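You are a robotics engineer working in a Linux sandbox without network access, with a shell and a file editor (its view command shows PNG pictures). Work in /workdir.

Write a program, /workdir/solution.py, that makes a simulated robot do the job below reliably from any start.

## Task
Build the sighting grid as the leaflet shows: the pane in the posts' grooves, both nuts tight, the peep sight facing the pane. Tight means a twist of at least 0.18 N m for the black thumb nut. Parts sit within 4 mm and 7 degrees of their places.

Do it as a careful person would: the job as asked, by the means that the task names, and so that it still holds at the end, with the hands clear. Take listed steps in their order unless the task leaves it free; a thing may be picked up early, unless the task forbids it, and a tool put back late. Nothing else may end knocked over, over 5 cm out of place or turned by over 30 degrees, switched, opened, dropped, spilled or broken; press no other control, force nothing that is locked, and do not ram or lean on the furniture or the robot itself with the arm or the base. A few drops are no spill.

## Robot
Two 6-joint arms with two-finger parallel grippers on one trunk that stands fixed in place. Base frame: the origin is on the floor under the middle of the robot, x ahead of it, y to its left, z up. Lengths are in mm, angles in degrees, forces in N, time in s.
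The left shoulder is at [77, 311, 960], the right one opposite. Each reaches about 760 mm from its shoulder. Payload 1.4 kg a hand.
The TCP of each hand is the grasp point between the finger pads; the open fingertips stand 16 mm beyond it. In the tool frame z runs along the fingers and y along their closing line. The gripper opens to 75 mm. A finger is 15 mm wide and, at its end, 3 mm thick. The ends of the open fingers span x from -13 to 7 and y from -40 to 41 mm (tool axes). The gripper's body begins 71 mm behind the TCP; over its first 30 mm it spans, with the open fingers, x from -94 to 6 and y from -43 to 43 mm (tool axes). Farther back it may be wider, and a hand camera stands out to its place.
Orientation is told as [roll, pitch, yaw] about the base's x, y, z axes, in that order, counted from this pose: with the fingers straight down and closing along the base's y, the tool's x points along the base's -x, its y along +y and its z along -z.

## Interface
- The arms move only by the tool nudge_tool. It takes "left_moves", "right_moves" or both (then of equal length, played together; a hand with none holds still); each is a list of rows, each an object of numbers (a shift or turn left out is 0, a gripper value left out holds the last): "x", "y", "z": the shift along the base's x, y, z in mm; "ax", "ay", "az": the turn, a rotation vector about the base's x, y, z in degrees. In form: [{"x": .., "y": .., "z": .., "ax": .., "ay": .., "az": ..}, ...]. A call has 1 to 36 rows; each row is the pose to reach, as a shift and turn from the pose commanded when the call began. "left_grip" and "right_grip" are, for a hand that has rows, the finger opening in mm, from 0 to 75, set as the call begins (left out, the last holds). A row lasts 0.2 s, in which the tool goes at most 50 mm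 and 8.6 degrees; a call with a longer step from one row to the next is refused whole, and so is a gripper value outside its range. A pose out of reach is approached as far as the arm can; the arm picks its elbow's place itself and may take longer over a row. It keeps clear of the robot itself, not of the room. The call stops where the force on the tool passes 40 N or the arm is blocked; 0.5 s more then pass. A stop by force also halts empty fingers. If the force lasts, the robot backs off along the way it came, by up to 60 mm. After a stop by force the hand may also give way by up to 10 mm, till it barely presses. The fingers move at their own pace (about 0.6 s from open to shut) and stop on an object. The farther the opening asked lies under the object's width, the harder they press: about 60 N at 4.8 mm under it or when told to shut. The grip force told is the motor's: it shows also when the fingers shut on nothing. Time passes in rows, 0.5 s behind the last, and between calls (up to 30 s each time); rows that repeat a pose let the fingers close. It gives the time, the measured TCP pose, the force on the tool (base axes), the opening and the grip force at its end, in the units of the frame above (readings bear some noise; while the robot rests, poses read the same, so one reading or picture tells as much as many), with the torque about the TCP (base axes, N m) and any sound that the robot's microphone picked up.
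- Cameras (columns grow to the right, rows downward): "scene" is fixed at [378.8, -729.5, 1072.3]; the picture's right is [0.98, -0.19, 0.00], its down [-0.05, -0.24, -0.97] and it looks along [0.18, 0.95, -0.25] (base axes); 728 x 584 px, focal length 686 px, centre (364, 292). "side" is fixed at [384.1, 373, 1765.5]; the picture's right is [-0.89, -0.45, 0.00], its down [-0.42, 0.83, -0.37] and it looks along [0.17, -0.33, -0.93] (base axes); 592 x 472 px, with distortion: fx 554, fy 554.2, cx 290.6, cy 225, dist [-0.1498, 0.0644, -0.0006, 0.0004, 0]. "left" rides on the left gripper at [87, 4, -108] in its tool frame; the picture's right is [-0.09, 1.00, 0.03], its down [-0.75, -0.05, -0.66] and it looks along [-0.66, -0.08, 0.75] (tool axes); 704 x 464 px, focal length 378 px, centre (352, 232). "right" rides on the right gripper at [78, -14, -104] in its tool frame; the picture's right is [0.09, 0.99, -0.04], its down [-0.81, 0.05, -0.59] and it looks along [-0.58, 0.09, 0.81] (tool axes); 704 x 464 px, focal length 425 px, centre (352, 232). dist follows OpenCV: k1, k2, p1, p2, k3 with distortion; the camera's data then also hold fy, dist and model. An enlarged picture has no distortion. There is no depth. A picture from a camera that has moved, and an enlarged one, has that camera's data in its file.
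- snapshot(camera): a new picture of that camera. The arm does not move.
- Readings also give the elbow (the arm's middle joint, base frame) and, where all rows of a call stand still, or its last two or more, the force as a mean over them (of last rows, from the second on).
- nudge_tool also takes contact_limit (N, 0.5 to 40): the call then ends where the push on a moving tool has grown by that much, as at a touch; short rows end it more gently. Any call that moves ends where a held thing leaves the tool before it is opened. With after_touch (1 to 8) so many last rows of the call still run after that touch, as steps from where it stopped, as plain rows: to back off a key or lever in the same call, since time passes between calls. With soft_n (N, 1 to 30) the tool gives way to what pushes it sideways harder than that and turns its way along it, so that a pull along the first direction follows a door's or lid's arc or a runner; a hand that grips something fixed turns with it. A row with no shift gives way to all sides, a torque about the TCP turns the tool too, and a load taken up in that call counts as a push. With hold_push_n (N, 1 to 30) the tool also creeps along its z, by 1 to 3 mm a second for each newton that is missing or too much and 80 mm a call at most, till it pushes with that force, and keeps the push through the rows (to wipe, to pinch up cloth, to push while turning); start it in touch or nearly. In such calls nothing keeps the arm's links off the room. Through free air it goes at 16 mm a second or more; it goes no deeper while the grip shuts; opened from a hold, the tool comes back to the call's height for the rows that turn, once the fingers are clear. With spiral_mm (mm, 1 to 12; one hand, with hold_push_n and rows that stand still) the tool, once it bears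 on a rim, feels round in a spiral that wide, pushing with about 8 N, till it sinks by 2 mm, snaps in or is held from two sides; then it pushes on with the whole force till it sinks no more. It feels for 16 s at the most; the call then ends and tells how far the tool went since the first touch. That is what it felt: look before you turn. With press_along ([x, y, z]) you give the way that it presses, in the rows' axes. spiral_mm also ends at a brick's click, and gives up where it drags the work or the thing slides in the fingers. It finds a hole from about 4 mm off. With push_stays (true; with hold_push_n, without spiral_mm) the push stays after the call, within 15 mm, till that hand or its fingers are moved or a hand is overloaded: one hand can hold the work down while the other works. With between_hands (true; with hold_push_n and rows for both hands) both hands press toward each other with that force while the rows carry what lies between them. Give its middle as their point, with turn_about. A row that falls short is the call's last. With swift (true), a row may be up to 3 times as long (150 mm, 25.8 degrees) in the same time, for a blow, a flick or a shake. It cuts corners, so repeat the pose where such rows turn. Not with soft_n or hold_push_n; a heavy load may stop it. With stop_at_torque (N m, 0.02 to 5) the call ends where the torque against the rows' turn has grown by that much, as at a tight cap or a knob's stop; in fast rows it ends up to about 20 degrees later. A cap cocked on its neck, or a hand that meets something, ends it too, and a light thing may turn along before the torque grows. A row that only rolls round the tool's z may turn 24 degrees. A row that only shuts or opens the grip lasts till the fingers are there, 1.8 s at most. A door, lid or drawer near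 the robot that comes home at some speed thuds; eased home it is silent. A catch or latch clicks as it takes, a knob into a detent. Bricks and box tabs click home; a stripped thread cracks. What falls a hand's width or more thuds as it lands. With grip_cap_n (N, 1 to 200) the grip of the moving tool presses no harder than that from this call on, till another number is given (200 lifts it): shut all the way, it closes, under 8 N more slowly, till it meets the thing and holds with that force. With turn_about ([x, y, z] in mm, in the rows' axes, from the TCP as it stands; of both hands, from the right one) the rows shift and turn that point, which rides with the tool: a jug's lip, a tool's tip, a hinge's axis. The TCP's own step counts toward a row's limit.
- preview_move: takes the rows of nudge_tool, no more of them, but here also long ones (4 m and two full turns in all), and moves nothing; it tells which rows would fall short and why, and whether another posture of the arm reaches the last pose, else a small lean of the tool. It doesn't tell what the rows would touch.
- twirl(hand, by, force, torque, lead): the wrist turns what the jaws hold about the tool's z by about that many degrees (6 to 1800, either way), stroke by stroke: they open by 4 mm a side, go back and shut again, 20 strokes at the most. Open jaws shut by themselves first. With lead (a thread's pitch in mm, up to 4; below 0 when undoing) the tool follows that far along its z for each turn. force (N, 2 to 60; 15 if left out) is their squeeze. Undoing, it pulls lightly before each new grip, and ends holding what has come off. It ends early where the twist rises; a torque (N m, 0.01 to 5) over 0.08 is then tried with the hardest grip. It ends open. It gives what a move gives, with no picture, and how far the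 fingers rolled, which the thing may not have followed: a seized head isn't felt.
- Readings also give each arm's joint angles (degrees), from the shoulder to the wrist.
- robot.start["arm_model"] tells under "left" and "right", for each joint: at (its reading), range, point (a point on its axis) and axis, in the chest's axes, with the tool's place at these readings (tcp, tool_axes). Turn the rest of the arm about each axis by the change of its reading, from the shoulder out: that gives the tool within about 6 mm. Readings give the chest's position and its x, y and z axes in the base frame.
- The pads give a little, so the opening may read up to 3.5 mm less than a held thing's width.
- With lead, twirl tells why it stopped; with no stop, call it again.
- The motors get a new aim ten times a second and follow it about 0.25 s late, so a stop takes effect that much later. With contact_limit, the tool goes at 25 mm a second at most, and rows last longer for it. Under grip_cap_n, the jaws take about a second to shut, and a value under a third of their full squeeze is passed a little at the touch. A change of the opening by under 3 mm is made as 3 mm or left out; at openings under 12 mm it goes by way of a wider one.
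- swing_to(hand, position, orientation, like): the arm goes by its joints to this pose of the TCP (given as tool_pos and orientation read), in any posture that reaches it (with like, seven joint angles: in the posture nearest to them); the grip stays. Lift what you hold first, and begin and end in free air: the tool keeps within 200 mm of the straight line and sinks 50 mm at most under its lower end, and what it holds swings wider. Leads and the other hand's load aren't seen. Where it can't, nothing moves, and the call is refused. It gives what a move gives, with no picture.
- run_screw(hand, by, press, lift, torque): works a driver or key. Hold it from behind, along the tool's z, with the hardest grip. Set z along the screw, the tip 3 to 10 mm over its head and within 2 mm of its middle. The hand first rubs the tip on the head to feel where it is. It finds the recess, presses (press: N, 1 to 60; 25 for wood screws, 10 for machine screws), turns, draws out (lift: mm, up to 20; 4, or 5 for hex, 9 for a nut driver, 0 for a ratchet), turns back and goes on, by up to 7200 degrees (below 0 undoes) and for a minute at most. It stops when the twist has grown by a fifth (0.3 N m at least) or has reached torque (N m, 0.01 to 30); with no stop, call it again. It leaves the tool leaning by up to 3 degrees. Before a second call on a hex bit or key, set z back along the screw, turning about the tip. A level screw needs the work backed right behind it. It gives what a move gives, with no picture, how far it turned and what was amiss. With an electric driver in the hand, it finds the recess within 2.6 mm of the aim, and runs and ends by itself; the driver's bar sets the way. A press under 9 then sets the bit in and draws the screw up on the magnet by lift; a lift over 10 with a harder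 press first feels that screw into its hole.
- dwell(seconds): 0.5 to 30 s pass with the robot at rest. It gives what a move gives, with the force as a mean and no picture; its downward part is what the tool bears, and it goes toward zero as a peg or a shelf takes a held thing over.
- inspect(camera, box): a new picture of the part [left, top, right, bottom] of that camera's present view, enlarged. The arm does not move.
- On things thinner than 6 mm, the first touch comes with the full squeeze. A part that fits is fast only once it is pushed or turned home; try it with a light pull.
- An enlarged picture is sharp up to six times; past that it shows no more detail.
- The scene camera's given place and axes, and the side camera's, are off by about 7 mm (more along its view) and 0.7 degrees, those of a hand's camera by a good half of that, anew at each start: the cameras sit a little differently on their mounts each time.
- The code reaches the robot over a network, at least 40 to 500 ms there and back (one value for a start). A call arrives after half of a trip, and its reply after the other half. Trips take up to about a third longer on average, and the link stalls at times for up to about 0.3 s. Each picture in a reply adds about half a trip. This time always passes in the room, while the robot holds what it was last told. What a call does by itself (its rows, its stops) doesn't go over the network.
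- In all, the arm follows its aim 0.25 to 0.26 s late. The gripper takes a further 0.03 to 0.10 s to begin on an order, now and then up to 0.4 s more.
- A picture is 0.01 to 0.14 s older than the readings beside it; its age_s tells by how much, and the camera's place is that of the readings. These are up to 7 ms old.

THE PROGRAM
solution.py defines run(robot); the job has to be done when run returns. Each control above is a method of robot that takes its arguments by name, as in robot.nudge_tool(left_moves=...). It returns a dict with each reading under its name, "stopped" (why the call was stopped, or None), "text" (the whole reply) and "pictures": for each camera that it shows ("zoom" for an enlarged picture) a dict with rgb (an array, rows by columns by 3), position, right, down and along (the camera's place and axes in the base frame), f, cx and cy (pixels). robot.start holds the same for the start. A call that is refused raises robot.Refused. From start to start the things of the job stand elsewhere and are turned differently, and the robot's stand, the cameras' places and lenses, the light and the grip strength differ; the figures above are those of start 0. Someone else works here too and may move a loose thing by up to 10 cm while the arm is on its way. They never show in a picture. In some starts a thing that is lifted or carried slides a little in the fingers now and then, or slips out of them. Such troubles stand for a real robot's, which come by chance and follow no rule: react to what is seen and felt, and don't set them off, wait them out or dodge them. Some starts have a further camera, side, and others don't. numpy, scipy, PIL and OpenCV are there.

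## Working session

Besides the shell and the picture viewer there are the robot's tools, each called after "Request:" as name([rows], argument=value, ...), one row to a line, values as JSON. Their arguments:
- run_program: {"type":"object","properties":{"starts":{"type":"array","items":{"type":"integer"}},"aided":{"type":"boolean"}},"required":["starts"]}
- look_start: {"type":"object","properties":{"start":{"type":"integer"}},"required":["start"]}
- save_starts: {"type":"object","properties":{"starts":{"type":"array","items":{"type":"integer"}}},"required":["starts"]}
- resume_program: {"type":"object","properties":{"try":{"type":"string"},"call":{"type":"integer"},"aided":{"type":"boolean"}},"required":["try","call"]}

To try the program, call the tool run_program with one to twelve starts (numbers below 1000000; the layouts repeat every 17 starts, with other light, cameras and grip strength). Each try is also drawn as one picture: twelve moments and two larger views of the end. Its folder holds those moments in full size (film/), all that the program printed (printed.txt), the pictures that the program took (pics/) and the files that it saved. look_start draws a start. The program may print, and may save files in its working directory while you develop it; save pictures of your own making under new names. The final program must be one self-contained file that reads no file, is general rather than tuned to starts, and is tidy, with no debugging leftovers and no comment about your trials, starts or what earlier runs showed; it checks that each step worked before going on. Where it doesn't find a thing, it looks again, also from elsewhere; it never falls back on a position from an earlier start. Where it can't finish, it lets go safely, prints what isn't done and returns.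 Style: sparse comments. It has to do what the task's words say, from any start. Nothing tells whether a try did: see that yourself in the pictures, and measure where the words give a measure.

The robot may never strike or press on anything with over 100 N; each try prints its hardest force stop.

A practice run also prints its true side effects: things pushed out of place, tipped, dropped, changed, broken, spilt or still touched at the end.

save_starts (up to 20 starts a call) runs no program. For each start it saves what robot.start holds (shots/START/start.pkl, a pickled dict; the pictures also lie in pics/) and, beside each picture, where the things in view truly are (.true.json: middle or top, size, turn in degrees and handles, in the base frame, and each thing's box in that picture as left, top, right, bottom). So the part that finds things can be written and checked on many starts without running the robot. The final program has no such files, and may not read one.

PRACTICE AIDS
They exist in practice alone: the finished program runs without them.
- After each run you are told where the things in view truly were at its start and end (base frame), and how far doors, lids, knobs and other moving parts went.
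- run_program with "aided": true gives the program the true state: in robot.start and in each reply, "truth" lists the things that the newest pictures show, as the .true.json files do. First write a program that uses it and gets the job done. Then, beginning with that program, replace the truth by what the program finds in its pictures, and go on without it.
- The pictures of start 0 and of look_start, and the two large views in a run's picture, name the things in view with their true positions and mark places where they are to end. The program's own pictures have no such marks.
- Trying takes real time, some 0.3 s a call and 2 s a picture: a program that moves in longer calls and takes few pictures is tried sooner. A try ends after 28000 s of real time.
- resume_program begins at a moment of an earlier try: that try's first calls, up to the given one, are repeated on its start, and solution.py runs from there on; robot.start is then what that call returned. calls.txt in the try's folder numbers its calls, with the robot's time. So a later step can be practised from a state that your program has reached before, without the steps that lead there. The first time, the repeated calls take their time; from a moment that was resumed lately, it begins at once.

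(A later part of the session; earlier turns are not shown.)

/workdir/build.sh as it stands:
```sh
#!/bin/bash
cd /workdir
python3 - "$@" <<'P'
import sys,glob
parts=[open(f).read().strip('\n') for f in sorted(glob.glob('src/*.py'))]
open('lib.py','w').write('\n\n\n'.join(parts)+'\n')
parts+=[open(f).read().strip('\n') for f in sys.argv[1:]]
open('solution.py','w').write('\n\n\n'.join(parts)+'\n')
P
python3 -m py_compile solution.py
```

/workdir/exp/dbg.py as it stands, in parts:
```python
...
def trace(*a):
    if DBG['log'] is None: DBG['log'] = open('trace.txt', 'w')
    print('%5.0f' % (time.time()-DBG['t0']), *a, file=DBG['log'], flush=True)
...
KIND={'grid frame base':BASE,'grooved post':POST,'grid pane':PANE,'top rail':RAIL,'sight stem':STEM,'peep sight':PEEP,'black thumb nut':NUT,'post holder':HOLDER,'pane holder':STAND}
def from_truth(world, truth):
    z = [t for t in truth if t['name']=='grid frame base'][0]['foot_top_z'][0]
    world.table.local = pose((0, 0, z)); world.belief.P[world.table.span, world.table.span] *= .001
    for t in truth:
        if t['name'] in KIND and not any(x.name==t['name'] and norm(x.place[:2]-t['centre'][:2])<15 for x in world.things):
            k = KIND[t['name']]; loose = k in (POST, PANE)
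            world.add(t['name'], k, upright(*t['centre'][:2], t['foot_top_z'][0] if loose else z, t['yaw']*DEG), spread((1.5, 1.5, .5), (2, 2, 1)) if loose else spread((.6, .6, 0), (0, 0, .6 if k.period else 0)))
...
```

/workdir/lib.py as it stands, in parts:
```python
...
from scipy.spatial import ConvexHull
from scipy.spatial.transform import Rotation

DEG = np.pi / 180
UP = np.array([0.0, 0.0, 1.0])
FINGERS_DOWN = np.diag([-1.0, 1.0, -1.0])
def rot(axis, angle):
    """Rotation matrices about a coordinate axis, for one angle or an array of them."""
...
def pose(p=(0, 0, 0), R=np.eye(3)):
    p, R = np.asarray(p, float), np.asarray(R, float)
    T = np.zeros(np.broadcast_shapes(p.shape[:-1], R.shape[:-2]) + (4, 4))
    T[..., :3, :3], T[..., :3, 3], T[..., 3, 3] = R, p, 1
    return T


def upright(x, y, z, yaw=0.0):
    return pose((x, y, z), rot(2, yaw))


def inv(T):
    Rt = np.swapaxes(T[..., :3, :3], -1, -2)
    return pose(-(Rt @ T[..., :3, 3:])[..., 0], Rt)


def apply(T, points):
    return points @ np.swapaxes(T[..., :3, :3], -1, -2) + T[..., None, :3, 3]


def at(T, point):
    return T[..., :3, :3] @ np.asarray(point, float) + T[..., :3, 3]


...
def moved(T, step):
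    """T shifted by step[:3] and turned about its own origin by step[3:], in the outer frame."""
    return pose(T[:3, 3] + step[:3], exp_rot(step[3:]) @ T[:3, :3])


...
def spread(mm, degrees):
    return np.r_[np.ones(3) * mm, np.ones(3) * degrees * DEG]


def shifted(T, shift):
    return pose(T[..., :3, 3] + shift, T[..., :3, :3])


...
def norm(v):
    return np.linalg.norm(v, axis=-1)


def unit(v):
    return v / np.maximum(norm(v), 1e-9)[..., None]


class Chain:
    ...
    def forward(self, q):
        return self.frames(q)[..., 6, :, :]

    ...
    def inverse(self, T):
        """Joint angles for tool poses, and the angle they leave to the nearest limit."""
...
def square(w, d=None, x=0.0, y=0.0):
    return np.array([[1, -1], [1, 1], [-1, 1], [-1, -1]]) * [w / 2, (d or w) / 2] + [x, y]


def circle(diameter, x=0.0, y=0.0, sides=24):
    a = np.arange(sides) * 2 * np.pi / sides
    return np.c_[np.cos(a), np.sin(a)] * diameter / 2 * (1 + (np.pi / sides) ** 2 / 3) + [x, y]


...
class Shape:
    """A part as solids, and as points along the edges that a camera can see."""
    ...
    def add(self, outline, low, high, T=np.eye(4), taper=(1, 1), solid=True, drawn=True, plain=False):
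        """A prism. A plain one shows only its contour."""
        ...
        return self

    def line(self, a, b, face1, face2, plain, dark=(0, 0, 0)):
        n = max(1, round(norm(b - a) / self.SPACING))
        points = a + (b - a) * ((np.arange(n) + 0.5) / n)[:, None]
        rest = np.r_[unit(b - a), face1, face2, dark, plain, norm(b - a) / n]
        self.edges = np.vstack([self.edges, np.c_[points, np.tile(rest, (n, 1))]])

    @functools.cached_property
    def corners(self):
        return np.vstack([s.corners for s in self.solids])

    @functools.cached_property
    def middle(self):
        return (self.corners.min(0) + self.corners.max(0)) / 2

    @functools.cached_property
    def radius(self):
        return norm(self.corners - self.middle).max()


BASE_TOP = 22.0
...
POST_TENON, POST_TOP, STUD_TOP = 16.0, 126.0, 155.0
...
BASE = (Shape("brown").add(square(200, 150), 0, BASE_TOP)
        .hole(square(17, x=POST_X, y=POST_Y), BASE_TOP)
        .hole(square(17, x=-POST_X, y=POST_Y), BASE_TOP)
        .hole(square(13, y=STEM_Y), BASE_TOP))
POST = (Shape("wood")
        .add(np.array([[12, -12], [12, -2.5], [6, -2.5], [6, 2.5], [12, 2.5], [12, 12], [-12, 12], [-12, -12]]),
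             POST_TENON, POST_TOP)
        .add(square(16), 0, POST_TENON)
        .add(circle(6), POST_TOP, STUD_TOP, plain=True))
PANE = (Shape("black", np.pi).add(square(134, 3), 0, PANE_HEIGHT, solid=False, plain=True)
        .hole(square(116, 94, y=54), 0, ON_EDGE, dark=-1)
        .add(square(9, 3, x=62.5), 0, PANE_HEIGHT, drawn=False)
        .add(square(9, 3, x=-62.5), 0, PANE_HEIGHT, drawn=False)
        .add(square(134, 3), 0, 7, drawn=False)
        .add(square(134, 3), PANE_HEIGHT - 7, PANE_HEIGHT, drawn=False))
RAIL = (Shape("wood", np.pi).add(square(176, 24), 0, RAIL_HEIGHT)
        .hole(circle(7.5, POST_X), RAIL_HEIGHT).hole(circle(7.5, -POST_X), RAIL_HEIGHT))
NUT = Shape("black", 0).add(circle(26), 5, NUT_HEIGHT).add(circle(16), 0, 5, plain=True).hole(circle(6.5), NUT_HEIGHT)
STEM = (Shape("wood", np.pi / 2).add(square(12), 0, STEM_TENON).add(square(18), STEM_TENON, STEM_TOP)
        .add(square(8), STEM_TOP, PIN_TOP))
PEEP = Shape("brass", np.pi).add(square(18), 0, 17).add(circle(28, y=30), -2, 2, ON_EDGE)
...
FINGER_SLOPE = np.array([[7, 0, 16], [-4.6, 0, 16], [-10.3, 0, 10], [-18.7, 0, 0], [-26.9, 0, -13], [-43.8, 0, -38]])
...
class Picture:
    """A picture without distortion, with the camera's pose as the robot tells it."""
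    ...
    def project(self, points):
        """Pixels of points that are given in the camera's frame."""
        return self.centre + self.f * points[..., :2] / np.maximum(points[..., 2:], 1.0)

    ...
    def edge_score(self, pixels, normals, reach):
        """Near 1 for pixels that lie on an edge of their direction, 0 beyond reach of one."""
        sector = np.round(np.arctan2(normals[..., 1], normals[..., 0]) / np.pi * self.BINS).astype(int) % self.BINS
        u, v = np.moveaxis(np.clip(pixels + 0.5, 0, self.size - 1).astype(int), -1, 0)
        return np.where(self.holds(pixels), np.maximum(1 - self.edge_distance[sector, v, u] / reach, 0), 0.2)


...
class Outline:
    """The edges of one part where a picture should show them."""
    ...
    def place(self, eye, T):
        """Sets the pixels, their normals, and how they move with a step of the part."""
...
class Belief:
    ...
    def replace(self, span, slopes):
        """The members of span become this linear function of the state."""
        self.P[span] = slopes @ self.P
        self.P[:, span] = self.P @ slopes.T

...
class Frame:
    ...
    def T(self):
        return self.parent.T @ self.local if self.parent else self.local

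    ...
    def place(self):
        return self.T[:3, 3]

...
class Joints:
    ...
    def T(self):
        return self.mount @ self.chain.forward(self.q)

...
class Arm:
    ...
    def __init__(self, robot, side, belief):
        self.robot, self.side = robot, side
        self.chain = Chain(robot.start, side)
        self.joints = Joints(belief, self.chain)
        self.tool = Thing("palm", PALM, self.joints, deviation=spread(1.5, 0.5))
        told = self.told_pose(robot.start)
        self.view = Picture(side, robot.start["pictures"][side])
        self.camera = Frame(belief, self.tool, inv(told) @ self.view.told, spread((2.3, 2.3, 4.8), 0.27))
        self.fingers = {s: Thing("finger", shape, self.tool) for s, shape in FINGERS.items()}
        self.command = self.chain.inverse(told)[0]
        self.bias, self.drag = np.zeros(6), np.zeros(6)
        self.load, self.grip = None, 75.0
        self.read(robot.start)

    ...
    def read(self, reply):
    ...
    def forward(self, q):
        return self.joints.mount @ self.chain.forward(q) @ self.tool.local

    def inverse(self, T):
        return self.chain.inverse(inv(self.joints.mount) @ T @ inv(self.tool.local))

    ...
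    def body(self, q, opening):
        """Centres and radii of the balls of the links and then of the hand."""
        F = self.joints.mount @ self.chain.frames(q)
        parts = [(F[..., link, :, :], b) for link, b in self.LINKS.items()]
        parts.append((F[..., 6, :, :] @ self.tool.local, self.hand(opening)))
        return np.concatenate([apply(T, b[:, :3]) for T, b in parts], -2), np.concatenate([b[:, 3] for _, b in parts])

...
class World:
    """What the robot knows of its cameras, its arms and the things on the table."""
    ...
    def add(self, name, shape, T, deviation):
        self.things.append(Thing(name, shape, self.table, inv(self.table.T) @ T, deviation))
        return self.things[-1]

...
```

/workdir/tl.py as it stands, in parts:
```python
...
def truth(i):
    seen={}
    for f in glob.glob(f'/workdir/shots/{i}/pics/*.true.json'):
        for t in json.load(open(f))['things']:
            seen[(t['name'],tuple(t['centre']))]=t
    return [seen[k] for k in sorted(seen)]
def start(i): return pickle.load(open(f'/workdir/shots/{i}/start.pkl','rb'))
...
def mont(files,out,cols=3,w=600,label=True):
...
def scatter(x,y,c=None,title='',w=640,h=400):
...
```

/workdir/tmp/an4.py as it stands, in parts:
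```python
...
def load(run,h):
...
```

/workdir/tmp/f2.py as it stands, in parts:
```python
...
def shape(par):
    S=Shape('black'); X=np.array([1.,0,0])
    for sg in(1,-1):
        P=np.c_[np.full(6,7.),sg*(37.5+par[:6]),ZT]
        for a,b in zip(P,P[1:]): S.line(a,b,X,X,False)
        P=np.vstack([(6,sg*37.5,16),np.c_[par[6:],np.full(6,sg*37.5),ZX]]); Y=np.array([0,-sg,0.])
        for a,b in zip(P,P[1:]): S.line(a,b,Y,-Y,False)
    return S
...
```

Request:
run_program(starts=[13], aided=true)

```text
start 13: the program ran to its end; ended at 89 s after 57 calls; force stops 0; side effects: none; picture: runs/019_start13/film.png
truly, at the start (base frame, mm): grid frame base middle [480.0, 27.0, 757.0], turned -92.0 degrees; grooved post middle [375.0, 255.0, 828.0], turned -179.0 degrees; grooved post middle [437.0, 253.0, 828.0], turned -173.0 degrees; grid pane middle [560.0, -140.0, 804.0], turned 4.0 degrees; top rail middle [296.0, -158.0, 753.0], turned 86.0 degrees; sight stem middle [483.0, 191.0, 772.0], turned 160.0 degrees; peep sight middle [288.0, 121.0, 768.0], turned -64.0 degrees; black thumb nut middle [294.0, 206.0, 754.0], turned -142.0 degrees; black thumb nut middle [595.0, 30.0, 754.0], turned 95.0 degrees; thick thumb middle [351.0, 429.0, 774.0], turned -148.0 degrees; brass column middle [467.0, -284.0, 823.0], turned -135.0 degrees; wrist stand middle [485.0, 558.0, 777.0], turned -46.0 degrees; prism arm middle [362.0, -313.0, 760.0], turned -26.0 degrees; column holder middle [467.0, -284.0, 760.0], turned -135.0 degrees; pane holder middle [560.0, -138.0, 758.0], turned -86.0 degrees; long finger joint middle [425.0, 756.0, 781.0], turned -96.0 degrees
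truly, at the end (base frame, mm): grid frame base middle [480.0, 27.0, 757.0], turned -92.0 degrees; grooved post middle [375.0, 255.0, 828.0], turned -179.0 degrees; grooved post middle [437.0, 253.0, 828.0], turned -173.0 degrees; grid pane middle [560.0, -140.0, 804.0], turned 4.0 degrees; top rail middle [296.0, -158.0, 753.0], turned 86.0 degrees; sight stem middle [483.0, 191.0, 772.0], turned 160.0 degrees; peep sight middle [288.0, 121.0, 768.0], turned -64.0 degrees; black thumb nut middle [294.0, 206.0, 754.0], turned -142.0 degrees; black thumb nut middle [595.0, 30.0, 754.0], turned 95.0 degrees; pane holder middle [560.0, -138.0, 758.0], turned -86.0 degrees; leaflet middle [760.0, 81.0, 879.0], turned -93.0 degrees; thick thumb middle [351.0, 429.0, 774.0], turned -148.0 degrees; brass column middle [467.0, -284.0, 823.0], turned -135.0 degrees; column holder middle [467.0, -284.0, 760.0], turned -135.0 degrees; wrist stand middle [485.0, 558.0, 777.0], turned -46.0 degrees; prism arm middle [362.0, -313.0, 760.0], turned -26.0 degrees
```

```bash
cd /workdir; grep -v " fit " $(ls -d runs/*|tail -1)/trace.txt; python3 - <<'E'
from tl import *
P=np.degrees(np.array(pickle.load(open(sorted(glob.glob('runs/*/data.pkl'))[-1],'rb'))))
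mont([scatter(P[P[:,0,j]!=0,0,j],P[P[:,0,j]!=0,1,j],None,'J%d'%(j+1),480,300) for j in range(6)],'tmp/a.png',3,480)
E
```

```text
    7 glide [ 1.1  -0.07  0.05 -0.04 -0.16  0.02] [ 0.05 -0.1   0.08  0.13 -0.05  0.13]
    8  slide [-0.15  0.95  1.25  0.22 -0.32  0.07] [-0.12  0.25 -0.19  0.33 -0.03 -0.04]
   10   inch [3.  1.4 1.5 0.5]
   11   inch [4.9 1.1 0.7]
   11  slide [ 0.58  0.4   0.74 -0.01 -0.21 -0.1 ] [-0.07 -0.    0.1   0.06 -0.21 -0.07]
   12   inch [2.1 1.7 0.9]
   13   inch [3.6 2.  1. ]
   14  slide [ 0.42 -0.36 -0.46  0.1  -0.04  0.07] [ 0.11  0.03 -0.18  0.25  0.15  0.12]
   15   inch [1.5 0.6]
   15   inch [2.3 1. ]
   15 [0.   0.01 0.   0.11 0.01 0.  ] [ 0.    0.    0.   -0.06 -0.   -0.03]
   16 glide [-1.17  1.    0.54  0.41  0.11  0.05] [-0.04  0.26 -0.33  0.21  0.36 -0.15]
   17  slide [-0.58  0.92 -1.33 -0.02  0.33  0.26] [-0.05 -0.31  0.25 -0.22  0.25  0.11]
   18   inch [3.6 2.1 1.4 0.5]
   20   inch [2.7 2.6 1.3 1.1 1. ]
   21  slide [-0.59  0.67 -0.64  0.   -0.15  0.08] [-0.13  0.21 -0.54  0.45 -0.1  -0.01]
   21   inch [2.  0.8]
   22   inch [2.8 1.5 1. ]
   23  slide [ 0.64 -1.54  0.72  0.    0.08 -0.13] [ 0.22  0.02  0.15 -0.23  0.08  0.07]
   25   inch [4.2 1.1 4.2 4.7 2.3 0.9]
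   25   inch [4.7 1. ]
   25 [0.   0.   0.   0.07 0.01 0.07] [ 0.    0.1   0.   -0.05 -0.01  0.02]
   26 glide [-0.12 -0.38 -0.06 -0.    0.23  0.25] [ 0.13 -0.04  0.2  -0.37  0.36  0.14]
   28  slide [-0.48  0.01 -1.91 -0.1   0.24  0.11] [ 0.   -0.14 -0.05 -0.08  0.1   0.06]
   28   inch [1.6 1. ]
   30   inch [3.5 3.  2.3 0.8]
   30  slide [ 0.13 -0.23  1.79  0.07 -0.08  0.19] [ 0.09  0.16  0.13 -0.19  0.25  0.13]
   31   inch [1. 1.]
   32   inch [3.5 3.  0.5]
   33  slide [ 0.3   0.15 -0.6  -0.11  0.12 -0.12] [-0.05 -0.17  0.23 -0.2  -0.17 -0.05]
   33   inch [0.6]
   35   inch [4.  5.7 1.2 1.2 0.2]
   35 [0.   0.02 0.   0.15 0.09 0.05] [ 0.   -0.    0.    0.04  0.03  0.  ]Traceback (most recent call last):
  File "<stdin>", line 3, in <module>
  File "/workdir/tl.py", line 27, in scatter
    for t in ticks(x): cv2.line(im,(X(t),0),(X(t),h-20),(220,)*3); cv2.putText(im,'%g'%round(t,4),(X(t)-10,h-5),0,.4,(0,0,0))
             ~~~~~^^^
  File "/workdir/tl.py", line 25, in ticks
    s=10**np.floor(np.log10(np.ptp(v)/3+1e-9)); s*=1 if np.ptp(v)/s<10 else 2 if np.ptp(v)/s<18 else 5
                            ~~~~~~^^^
    return _methods._ptp(a, axis=axis, out=out, **kwargs)
           ~~~~~~~~~~~~~^^^^^^^^^^^^^^^^^^^^^^^^^^^^^^^^^
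    umr_maximum(a, axis, None, out, keepdims),
    ~~~~~~~~~~~^^^^^^^^^^^^^^^^^^^^^^^^^^^^^^
ValueError: zero-size array to reduction operation maximum which has no identity
```

View /workdir/tmp/a.png

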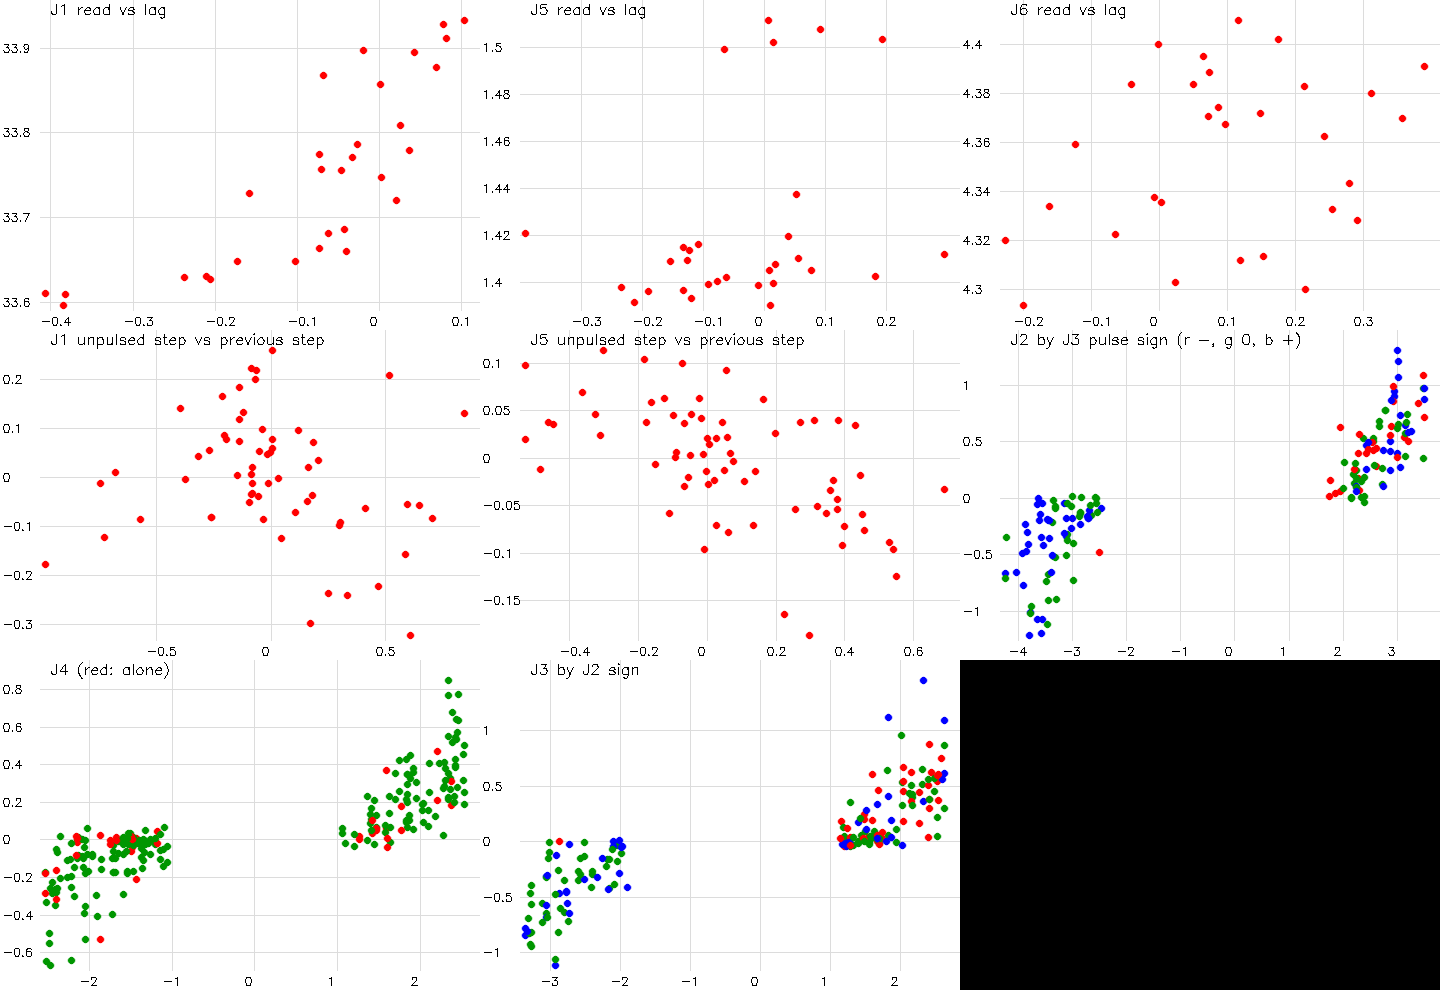

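```bash
cd /workdir
cat > tmp/pl.py <<'E'
from lib import *; from tl import *
X,Z=np.meshgrid(np.arange(90,200,2.),np.arange(800,930,2.)); S=np.zeros(X.shape)
for i in range(1,40):
    s=start(i)
    for c in('scene','side'):
        p=Picture(c,s['pictures'][c]); ys=np.linspace(-400,400,30)
        P=np.stack(np.broadcast_arrays(X[...,None],ys,Z[...,None]),-1); u=p.project(apply(inv(p.told),P)); t=unit(p.project(apply(inv(p.told),P+[0,1,0]))-u)
        S+=p.edge_score(u,t[...,::-1]*[-1,1],8).mean(-1)
im=cv2.resize(np.uint8(255*(S-S.min())/np.ptp(S))[::-1],None,fx=8,fy=8,interpolation=0)
mx=(S==ndimage.maximum_filter(S,5)); o=np.argsort(-S[mx])[:5]; print(np.c_[X[mx],Z[mx],S[mx]][o])
ims=[]
for i,c in((13,'scene'),(13,'side'),(2,'scene'),(3,'side')):
    p=Picture(c,start(i)['pictures'][c]); im=np.uint8(255*(p.rgb[...,::-1]/255)**.6).copy()
    sh=Shape('k').add(square(240,820,x=X[mx][o[0]]-120),Z[mx][o[0]]-30,Z[mx][o[0]])
    for u,v in Outline(p,p.told,sh,np.eye(4),[],np.zeros((0,4))).pixels: cv2.circle(im,(int(u),int(v)),1,(255,0,255),-1)
    ims.append(im)
mont(ims,'tmp/a.png',2,600)
E
python3 - < tmp/pl.py
```

```text
[[166.         866.          35.34011597]
 [170.         848.          34.00251735]
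 [168.         812.          31.15597484]
 [168.         802.          31.0319693 ]
 [198.         924.          23.06410812]]
```

View /workdir/tmp/a.png

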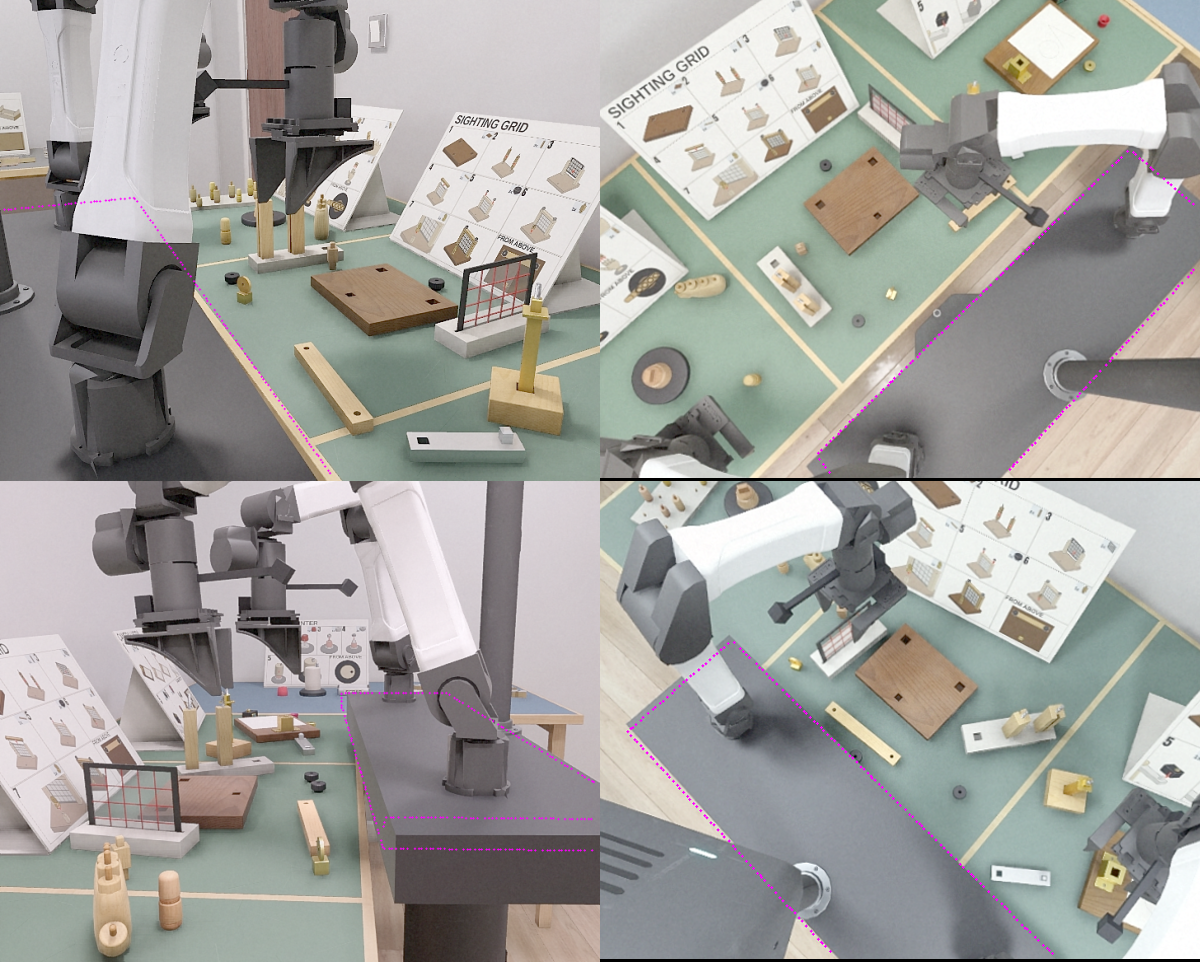

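```bash
cd /workdir && cat > src/70_plan.py <<'E'
class Space:
    """The room that one arm has among the things, the clutter and the rest of the robot."""

    TRUNK = [((-80, -440, 795), (165, 440, 880)), ((-60, -50, 880), (50, 50, 1700)),
             ((10, 250, 880), (120, 350, 1000)), ((10, -350, 880), (120, -250, 1000))]

    def __init__(self, world, arm, without=(), alone=False):
        self.arm, self.floor, self.clutter = arm, world.table.place[2], world.clutter
        boxes = [(np.eye(4), *np.array(box, float)) for box in self.TRUNK]
        boxes += [(thing.T, *box) for thing in world.things if thing is not arm.load and thing not in without
                  for box in thing.shape.boxes]
        self.boxes = Boxes(boxes)
        other = world.other(arm)
        self.others = None if alone else np.c_[other.body(other.q, other.opening)]
        self.load = None
        if arm.load and arm.load not in without:
            self.load = apply(arm.load.local, arm.load.shape.sketch)

    def gap(self, points):
        gap = np.minimum(self.boxes.distance(points), points[..., 2] - self.floor)
        if self.clutter:
            gap = np.minimum(gap, self.clutter.distance(points))
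        if self.others is not None:
            near = cdist(points.reshape(-1, 3), self.others[:, :3]) - self.others[:, 3]
            gap = np.minimum(gap, near.min(1).reshape(gap.shape) - 12)
        return gap

    def clearance(self, q, opening):
        centres, radii = self.arm.body(q, opening)
        gap = (self.gap(centres[:, 4:]) - radii[4:]).min(1)
        folded = norm(centres[:, :9] - centres[:, -1:]).min(1) - 60
        if self.load is not None:
            points = apply(self.arm.forward(q), self.load)
            gap = np.minimum(gap, self.gap(points).min(1))
            folded = np.minimum(folded, norm(centres[:, :7, None] - points[:, None]).min((1, 2)) - 55)
        return np.minimum(gap, folded)

    def route(self, goal, rng):
        """A path of joint angles from where the arm is, or None."""
        arm, ends = self.arm, np.array([self.arm.q, goal])
        at_ends = self.clearance(ends, arm.opening)
        scale = np.array([450, 450, 380, 270, 220, 110])

        def free(a, b, margin):
            q = np.linspace(a, b, 2 + int(norm((b - a) * scale) / 14))
            needed = np.minimum((at_ends - 1.5 + 0.12 * norm((q[:, None] - ends) * scale)).min(1), margin)
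            return all((self.clearance(q[k::3], arm.opening) >= needed[k::3]).all() for k in range(min(3, len(q))))

        for margin in (24, 12):
            if free(*ends, margin):
                return ends[1:]
            trees = [[[end]] for end in ends]
            for attempt in range(160):
                tree, other = trees[attempt % 2], trees[1 - attempt % 2]
                path = tree[rng.integers(len(tree))] if attempt > 20 else tree[0]
                blend = path[-1] + (other[0][0] - path[-1]) * rng.random() ** 2 * 0.6
                step = np.r_[0, 0, rng.uniform(20, 180), 0, 0, 0] + rng.normal(size=6) * spread(10 + attempt / 2, 6 + attempt / 8)
                q = np.clip(arm.inverse(moved(arm.forward(blend), step))[0], arm.chain.low + 0.06, arm.chain.high - 0.06)
                q[2] = max(q[2], arm.chain.bend + 20 * DEG)
                if not free(path[-1], q, margin):
                    continue
                tree.append(path + [q])
                for rest in sorted(other, key=lambda p: norm(np.diff(p + [q], axis=0) * scale).sum())[:5]:
                    if free(q, rest[-1], margin):
                        whole = tree[-1] + rest[::-1]
                        return np.array(whole[::-1] if attempt % 2 else whole)[1:]
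        return None


class Boxes:
    def __init__(self, boxes):
        frames = inv(np.array([T @ pose((low + high) / 2) for T, low, high in boxes]))
        self.turn, self.shift = np.float32(frames[:, :3, :3].transpose(2, 1, 0).reshape(3, -1)), np.float32(frames[:, :3, 3].T)
        self.half = np.float32([(high - low) / 2 for _, low, high in boxes]).T

    def distance(self, points):
        local = (np.float32(points).reshape(-1, 3) @ self.turn).reshape(-1, *self.half.shape) + self.shift
        beyond = np.maximum(np.abs(local) - self.half, 0)
        return np.sqrt((beyond * beyond).sum(1).min(1)).reshape(points.shape[:-1])


PINCH = np.array([-2.0, 0.0, 8.0])


def grasp(x, z, azimuth, tilt):
    """The tool's pose in a thing's frame when the fingertips reach down to z, closing level."""
    R = rot(2, azimuth) @ rot(1, -tilt) @ FINGERS_DOWN
    lowest = ((FINGER_SLOPE[:4] - PINCH) @ R[2]).min()
    return pose((x, 0, z - lowest), R) @ pose(-PINCH)


class Handling:
    """How a kind of part is held."""

    def __init__(self, width, opening, force, depth, azimuths, sites=(0,), steepest=75):
        self.width, self.opening, self.force, self.depth = width, opening, force, depth
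        ways = np.array(list(itertools.product(sites, np.arange(azimuths) * 2 * np.pi / azimuths,
                                               np.arange(-45, steepest + 1, 5) * DEG)))
        self.grasps = np.array([grasp(x, depth, azimuth, tilt) for x, azimuth, tilt in ways])
        self.costs = (ways[:, 0] / 60) ** 2 + 0.2 * (ways[:, 2] - 0.6) ** 2


HANDLING = {POST: Handling(24, 48, 40, 98, 4),
            PANE: Handling(3, 26, 30, 90, 2, (-45, -25, 0, 25, 45), 85),
            RAIL: Handling(24, 46, 40, 3, 2, (-45, -25, 0, 25, 45)),
            NUT: Handling(26, 46, 25, 3.5, 24, steepest=45),
            STEM: Handling(18, 42, 25, 22, 4),
            PEEP: Handling(18, 42, 25, 3.5, 2, steepest=45)}


def backed_off(T, distance):
    return shifted(T, unit(0.5 * UP - T[..., :3, 2]) * distance)


def strain(arm, T):
    """Joint angles for tool poses, and how awkward they are; infinite out of reach."""
    q, room = arm.inverse(T)
    elbow = np.maximum(q[..., 2] - arm.chain.bend, 0.01)
    cost = (35 * DEG / elbow) ** 2 + np.exp(-np.maximum(room, 0) / (5 * DEG)) * 3 + (q[..., 4] / (65 * DEG)) ** 4
    return q, np.where(room > 2.5 * DEG, cost, np.inf)


def rate(space, shape, T, grasps, lift):
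    """The cost of each grasp for taking or leaving a part at T, lifting it straight by lift."""
    opening, tool = HANDLING[shape].opening, T @ grasps
    q, cost = strain(space.arm, np.stack([tool, shifted(tool, lift * UP), backed_off(tool, 25), backed_off(tool, 50)], -3))
    cost = cost @ [0.45, 0.45, 0.05, 0.05]
    good = np.isfinite(cost)
    if good.any():
        gap = space.clearance(q[good].reshape(-1, 6), opening).reshape(-1, 4).min(1)
        hand = space.arm.hand(opening)
        own = Boxes([(np.eye(4), *box) for box in shape.boxes]).distance(apply(grasps, hand[:, :3])) - hand[:, 3]
        gap = np.minimum(gap, np.broadcast_to(own.min(-1), cost.shape)[good])
        cost[good] += np.where(gap > 1.5, 2 * np.exp(-gap / 3), np.inf)
    return cost
E
python3 - <<'E'
s=open('src/10_geom.py').read()
s=s.replace("from scipy.spatial.transform","from scipy.spatial.distance import cdist\nfrom scipy.spatial.transform")
open('src/10_geom.py','w').write(s)
s=open('src/20_shapes.py').read()
s+='''
    @functools.cached_property
    def sketch(self):
        """A few points that span the part."""
        points = self.edges[:, :3]
        return points[np.unique(np.round(points / 12), axis=0, return_index=True)[1]]
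'''
open('src/20_shapes.py','w').write(s)
E
./build.sh; cat > tmp/pl2.py <<'E'
from lib import *; from tl import *
import lib
exec(open('exp/dbg.py').read())
class R: pass
def world(i):
    r=R(); r.start=start(i); w=World(r); tr=truth(i); from_truth(w,tr)
    for t in tr:
        if t['name'] not in KIND and t['name']!='leaflet': w.add(t['name'],Shape('x').add(square(*t['size'][:2]),0,t['size'][2],drawn=False),upright(*t['centre'][:2],t['foot_top_z'][0],t['yaw']*DEG),np.zeros(6))
    return w
def desc(G): return 't%d x%d'%(round(np.arctan2(-G[2,0],-G[2,2])/DEG),round(at(G,PINCH)[0]))
for i in list(range(1,17))+[17,0]:
    w=world(i); g=lambda s:[t for t in w.things if t.shape is s]; B=g(BASE)[0].T; out=[]; t0=time.time()
    z=BASE_TOP-POST_TENON; socks=[B@upright(-73,48,z,0),B@upright(73,48,z,np.pi)]; top=z+POST_TOP; studs=[B@upright(s*73,48,top+15) for s in(-1,1)]
    def best(things,targets,lift,l0=30):
        res=[]
        for t in things:
            H=HANDLING[t.shape]; n=1 if t.shape is POST else 24 if t.shape is NUT else round(2*np.pi/t.shape.period)
            for a in w.arms:
                S=Space(w,a,[t],True); c0=rate(S,t.shape,t.T,H.grasps,l0)
                for k,Q in enumerate(targets):
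                    if t.shape is NUT: c1=rate(S,t.shape,Q,H.grasps,lift).reshape(24,-1); c1=np.array([np.roll(c1,-j,0).ravel() for j in range(24)])
                    else: c1=rate(S,t.shape,(Q@pose(R=rot(2,np.arange(n)*2*np.pi/n)))[:,None],H.grasps,lift)
                    c=.5*c0+c1+H.costs; j=np.unravel_index(c.argmin(),c.shape)
                    res.append((c[j],a.side[0],desc(H.grasps[j[1]]),c0.min(),c1.min(),t,k))
        b=min(res,key=lambda r:r[0]); t,k=b[5:]
        out.append('%s %.1f %s %s'%(t.name[-4:],*b[:3]) if b[0]<4 else '**%s %.1f pick %s put %s'%(t.name[-4:],b[0],*('%.1f/%.1f'%tuple(min(r[m] for r in res if r[1]==h) for h in 'lr') for m in(3,4))))
        t.local=inv(w.table.T)@targets.pop(k); things.remove(t)
    P=g(POST); best(P,socks,22); best(P,socks,22)
    best(g(PANE),[B@upright(0,48,22)],116); best(g(RAIL),[B@upright(0,48,top)],35)
    N=g(NUT); best(N,studs,20); 
    if N: best(N,studs,20)
    best(g(STEM),[B@upright(0,-52,8)],20); best(g(PEEP),[B@upright(0,-52,52)],15)
    print(i,int(B[0,3]),' | '.join(out))
print(time.time()-t0)
E
python3 - < tmp/pl2.py
```

```text
1 432 post 0.3 r t45 x0 | post 0.6 l t35 x0 | pane 0.6 r t40 x0 | rail 0.8 r t40 x0 |  nut 0.7 r t35 x0 |  nut 0.9 l t45 x0 | stem 0.3 l t30 x0 | ight 0.5 r t35 x0
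2 411 post 0.4 l t55 x0 | post 0.6 r t30 x0 | pane 0.6 l t40 x0 | rail 0.9 l t30 x0 |  nut 0.7 l t35 x0 |  nut 0.8 l t45 x0 | stem 0.3 l t35 x0 | ight 0.6 l t20 x0
3 370 post 0.3 l t45 x0 | post 0.3 l t50 x0 | pane 0.4 l t30 x0 | rail 1.0 l t-15 x25 |  nut 0.6 l t35 x0 |  nut 0.9 l t-25 x0 | stem 0.3 l t25 x0 | ight 0.6 l t5 x0
4 542 post 0.6 r t55 x0 | post 0.5 l t70 x0 | pane 1.6 r t60 x25 | rail 1.4 r t50 x0 |  nut 0.9 r t45 x0 |  nut 1.3 r t45 x0 | stem 0.4 r t40 x0 | ight 0.6 r t35 x0
5 484 post 0.3 l t35 x0 | post 1.6 r t70 x0 | pane 0.5 r t40 x0 | rail 0.7 r t40 x0 |  nut 0.6 r t35 x0 |  nut 0.8 r t45 x0 | stem 0.9 r t45 x0 | ight 2.3 l t45 x0
6 551 post 0.6 r t45 x0 | **post inf pick 0.6/0.2 put 0.2/1.5 | pane 2.8 r t75 x-25 | **rail inf pick 0.9/0.8 put inf/0.7 |  nut 0.9 r t45 x0 |  nut 1.4 l t45 x0 | stem 0.4 l t35 x0 | ight 1.4 l t40 x0
7 396 post 0.4 l t40 x0 | post 0.8 l t-20 x0 | pane 0.7 r t40 x0 | rail 0.7 l t35 x0 |  nut 0.7 l t35 x0 |  nut 0.7 r t40 x0 | stem 1.0 r t55 x0 | ight 0.5 l t30 x0
8 435 post 0.3 l t25 x0 | post 0.4 l t35 x0 | pane 0.7 l t40 x0 | rail 0.7 l t35 x0 |  nut 0.6 l t30 x0 |  nut 0.7 l t45 x0 | stem 0.5 l t35 x0 | **ight inf pick inf/inf put 0.2/0.6
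9 476 post 0.3 l t60 x0 | post 0.5 r t50 x0 | pane 0.7 r t40 x0 | rail 0.8 r t45 x0 |  nut 0.7 r t40 x0 |  nut 0.8 r t45 x0 | stem 0.8 r t50 x0 | ight 1.2 l t45 x0
10 457 post 0.6 r t55 x0 | post 0.6 r t35 x0 | pane 1.6 l t55 x-25 | rail 0.9 r t45 x0 |  nut 0.8 r t40 x0 |  nut 0.9 l t45 x0 | stem 0.3 l t35 x0 | **ight inf pick inf/inf put 0.3/0.2
11 493 post 0.4 l t45 x0 | post 0.4 r t70 x0 | pane 2.1 l t70 x-25 | rail 1.1 l t50 x0 |  nut 1.0 r t45 x0 |  nut 2.0 l t45 x0 | stem 0.4 l t45 x0 | ight 0.7 l t45 x0
12 403 post 0.3 r t30 x0 | post 0.4 r t40 x0 | pane 0.9 l t55 x25 | rail 1.3 r t30 x-25 |  nut 0.7 r t30 x0 |  nut 0.8 l t45 x0 | stem 0.3 r t35 x0 | ight 0.6 l t20 x0
13 480 post 0.4 l t35 x0 | post 0.9 r t75 x0 | pane 1.7 r t60 x25 | rail 1.5 l t50 x0 |  nut 0.9 r t45 x0 | ** nut inf pick inf/inf put 0.6/1.1 | stem 0.3 l t40 x0 | ight 0.6 l t30 x0
14 455 post 0.3 r t45 x0 | post 2.7 l t15 x0 | pane 1.4 r t55 x25 | rail 0.9 l t50 x0 |  nut 0.8 l t45 x0 |  nut 0.9 r t45 x0 | stem 0.4 l t40 x0 | ight 1.8 l t5 x0
15 489 post 0.4 l t30 x0 | post 0.6 l t45 x0 | pane 1.4 l t55 x25 | rail 0.8 l t40 x0 |  nut 0.7 l t40 x0 |  nut 0.8 l t45 x0 | stem 0.4 l t35 x0 | ight 0.8 l t0 x0
16 426 post 0.2 r t30 x0 | post 0.4 r t35 x0 | pane 0.4 r t40 x0 | rail 0.5 r t35 x0 |  nut 0.5 r t25 x0 |  nut 0.6 r t35 x0 | stem 0.5 r t30 x0 | **ight inf pick inf/1.6 put 2.0/0.2
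17 639 post 1.2 l t75 x0 | **post inf pick inf/0.3 put 0.5/0.5 | **pane inf pick 0.2/inf put inf/inf | **rail inf pick 0.9/0.9 put inf/inf | ** nut inf pick 0.8/0.6 put inf/inf | ** nut inf pick 0.9/0.6 put inf/inf | stem 0.6 l t45 x0 | **ight inf pick 0.8/inf put inf/inf
0 639 post 1.2 l t75 x0 | **post inf pick inf/0.3 put 0.5/0.5 | **pane inf pick 0.2/inf put inf/inf | **rail inf pick 0.9/0.9 put inf/inf | ** nut inf pick 0.8/0.6 put inf/inf | ** nut inf pick 0.9/0.6 put inf/inf | stem 0.6 l t40 x0 | **ight inf pick 0.8/inf put inf/inf
0.2354753017425537
```

```bash
cd /workdir && python3 - <<'E'
from tl import *
for i in (6,8,10,13,16):
    print(i,[(t['name'].split()[-1],*map(int,t['centre'][:2]),int(t['yaw'])) for t in truth(i)])
mont([f'shots/{i}/pics/000_side.png' for i in(6,8,10,16)],'tmp/a.png',2,592)
E
```

```text
6 [('nut', 314, -235, 85), ('nut', 316, -94, 119), ('column', 547, -405, -108), ('holder', 547, -405, -108), ('base', 551, 4, -106), ('pane', 535, 181, -5), ('post', 429, -218, 168), ('post', 485, -243, 66), ('holder', 535, 183, -95), ('sight', 508, 260, -132), ('holder', 485, -243, -114), ('arm', 348, -376, -76), ('stem', 327, 117, 70), ('thumb', 449, 408, -36), ('rail', 424, -57, -101), ('palm', 583, 389, -80)]
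8 [('nut', 323, 41, 74), ('nut', 408, -76, 164), ('column', 519, -178, -28), ('holder', 519, -178, -28), ('base', 435, 157, -69), ('pane', 512, -34, 14), ('post', 307, 272, 39), ('post', 356, 310, 140), ('holder', 511, -32, -76), ('sight', 582, 232, 8), ('holder', 356, 310, -52), ('arm', 395, -283, -68), ('stem', 556, 451, 173), ('thumb', 305, 540, -103), ('rail', 342, -89, -88), ('palm', 525, 541, -87)]
10 [('nut', 267, -18, 97), ('nut', 314, -124, -87), ('column', 430, -356, -74), ('holder', 430, -356, -74), ('base', 457, -3, -95), ('pane', 490, 176, 169), ('post', 427, -207, -80), ('post', 486, -189, -65), ('board', 460, -572, -70), ('holder', 490, 174, 79), ('sight', 574, 46, 22), ('holder', 427, -207, 107), ('arm', 313, -395, -102), ('stem', 390, 237, 176), ('rail', 326, -8, -101), ('palm', 476, 350, -93)]
13 [('nut', 294, 206, -142), ('nut', 595, 30, 95), ('column', 467, -284, -135), ('holder', 467, -284, -135), ('base', 480, 27, -92), ('pane', 560, -140, 4), ('post', 375, 255, -179), ('post', 437, 253, -173), ('joint', 425, 756, -96), ('holder', 560, -138, -86), ('sight', 288, 121, -64), ('arm', 362, -313, -26), ('stem', 483, 191, 160), ('thumb', 351, 429, -148), ('rail', 296, -158, 86), ('stand', 485, 558, -46)]
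16 [('nut', 251, -322, -163), ('nut', 266, -231, 173), ('column', 506, -461, -136), ('holder', 506, -461, -136), ('base', 426, -97, 72), ('pane', 456, 98, 31), ('post', 388, -239, 73), ('post', 447, -257, -95), ('holder', 455, 99, -59), ('sight', 309, 7, -6), ('holder', 447, -257, -107), ('arm', 272, -514, -135), ('stem', 237, 42, -136), ('thumb', 425, 240, -148), ('rail', 395, -359, 7), ('palm', 475, 314, -144)]
```

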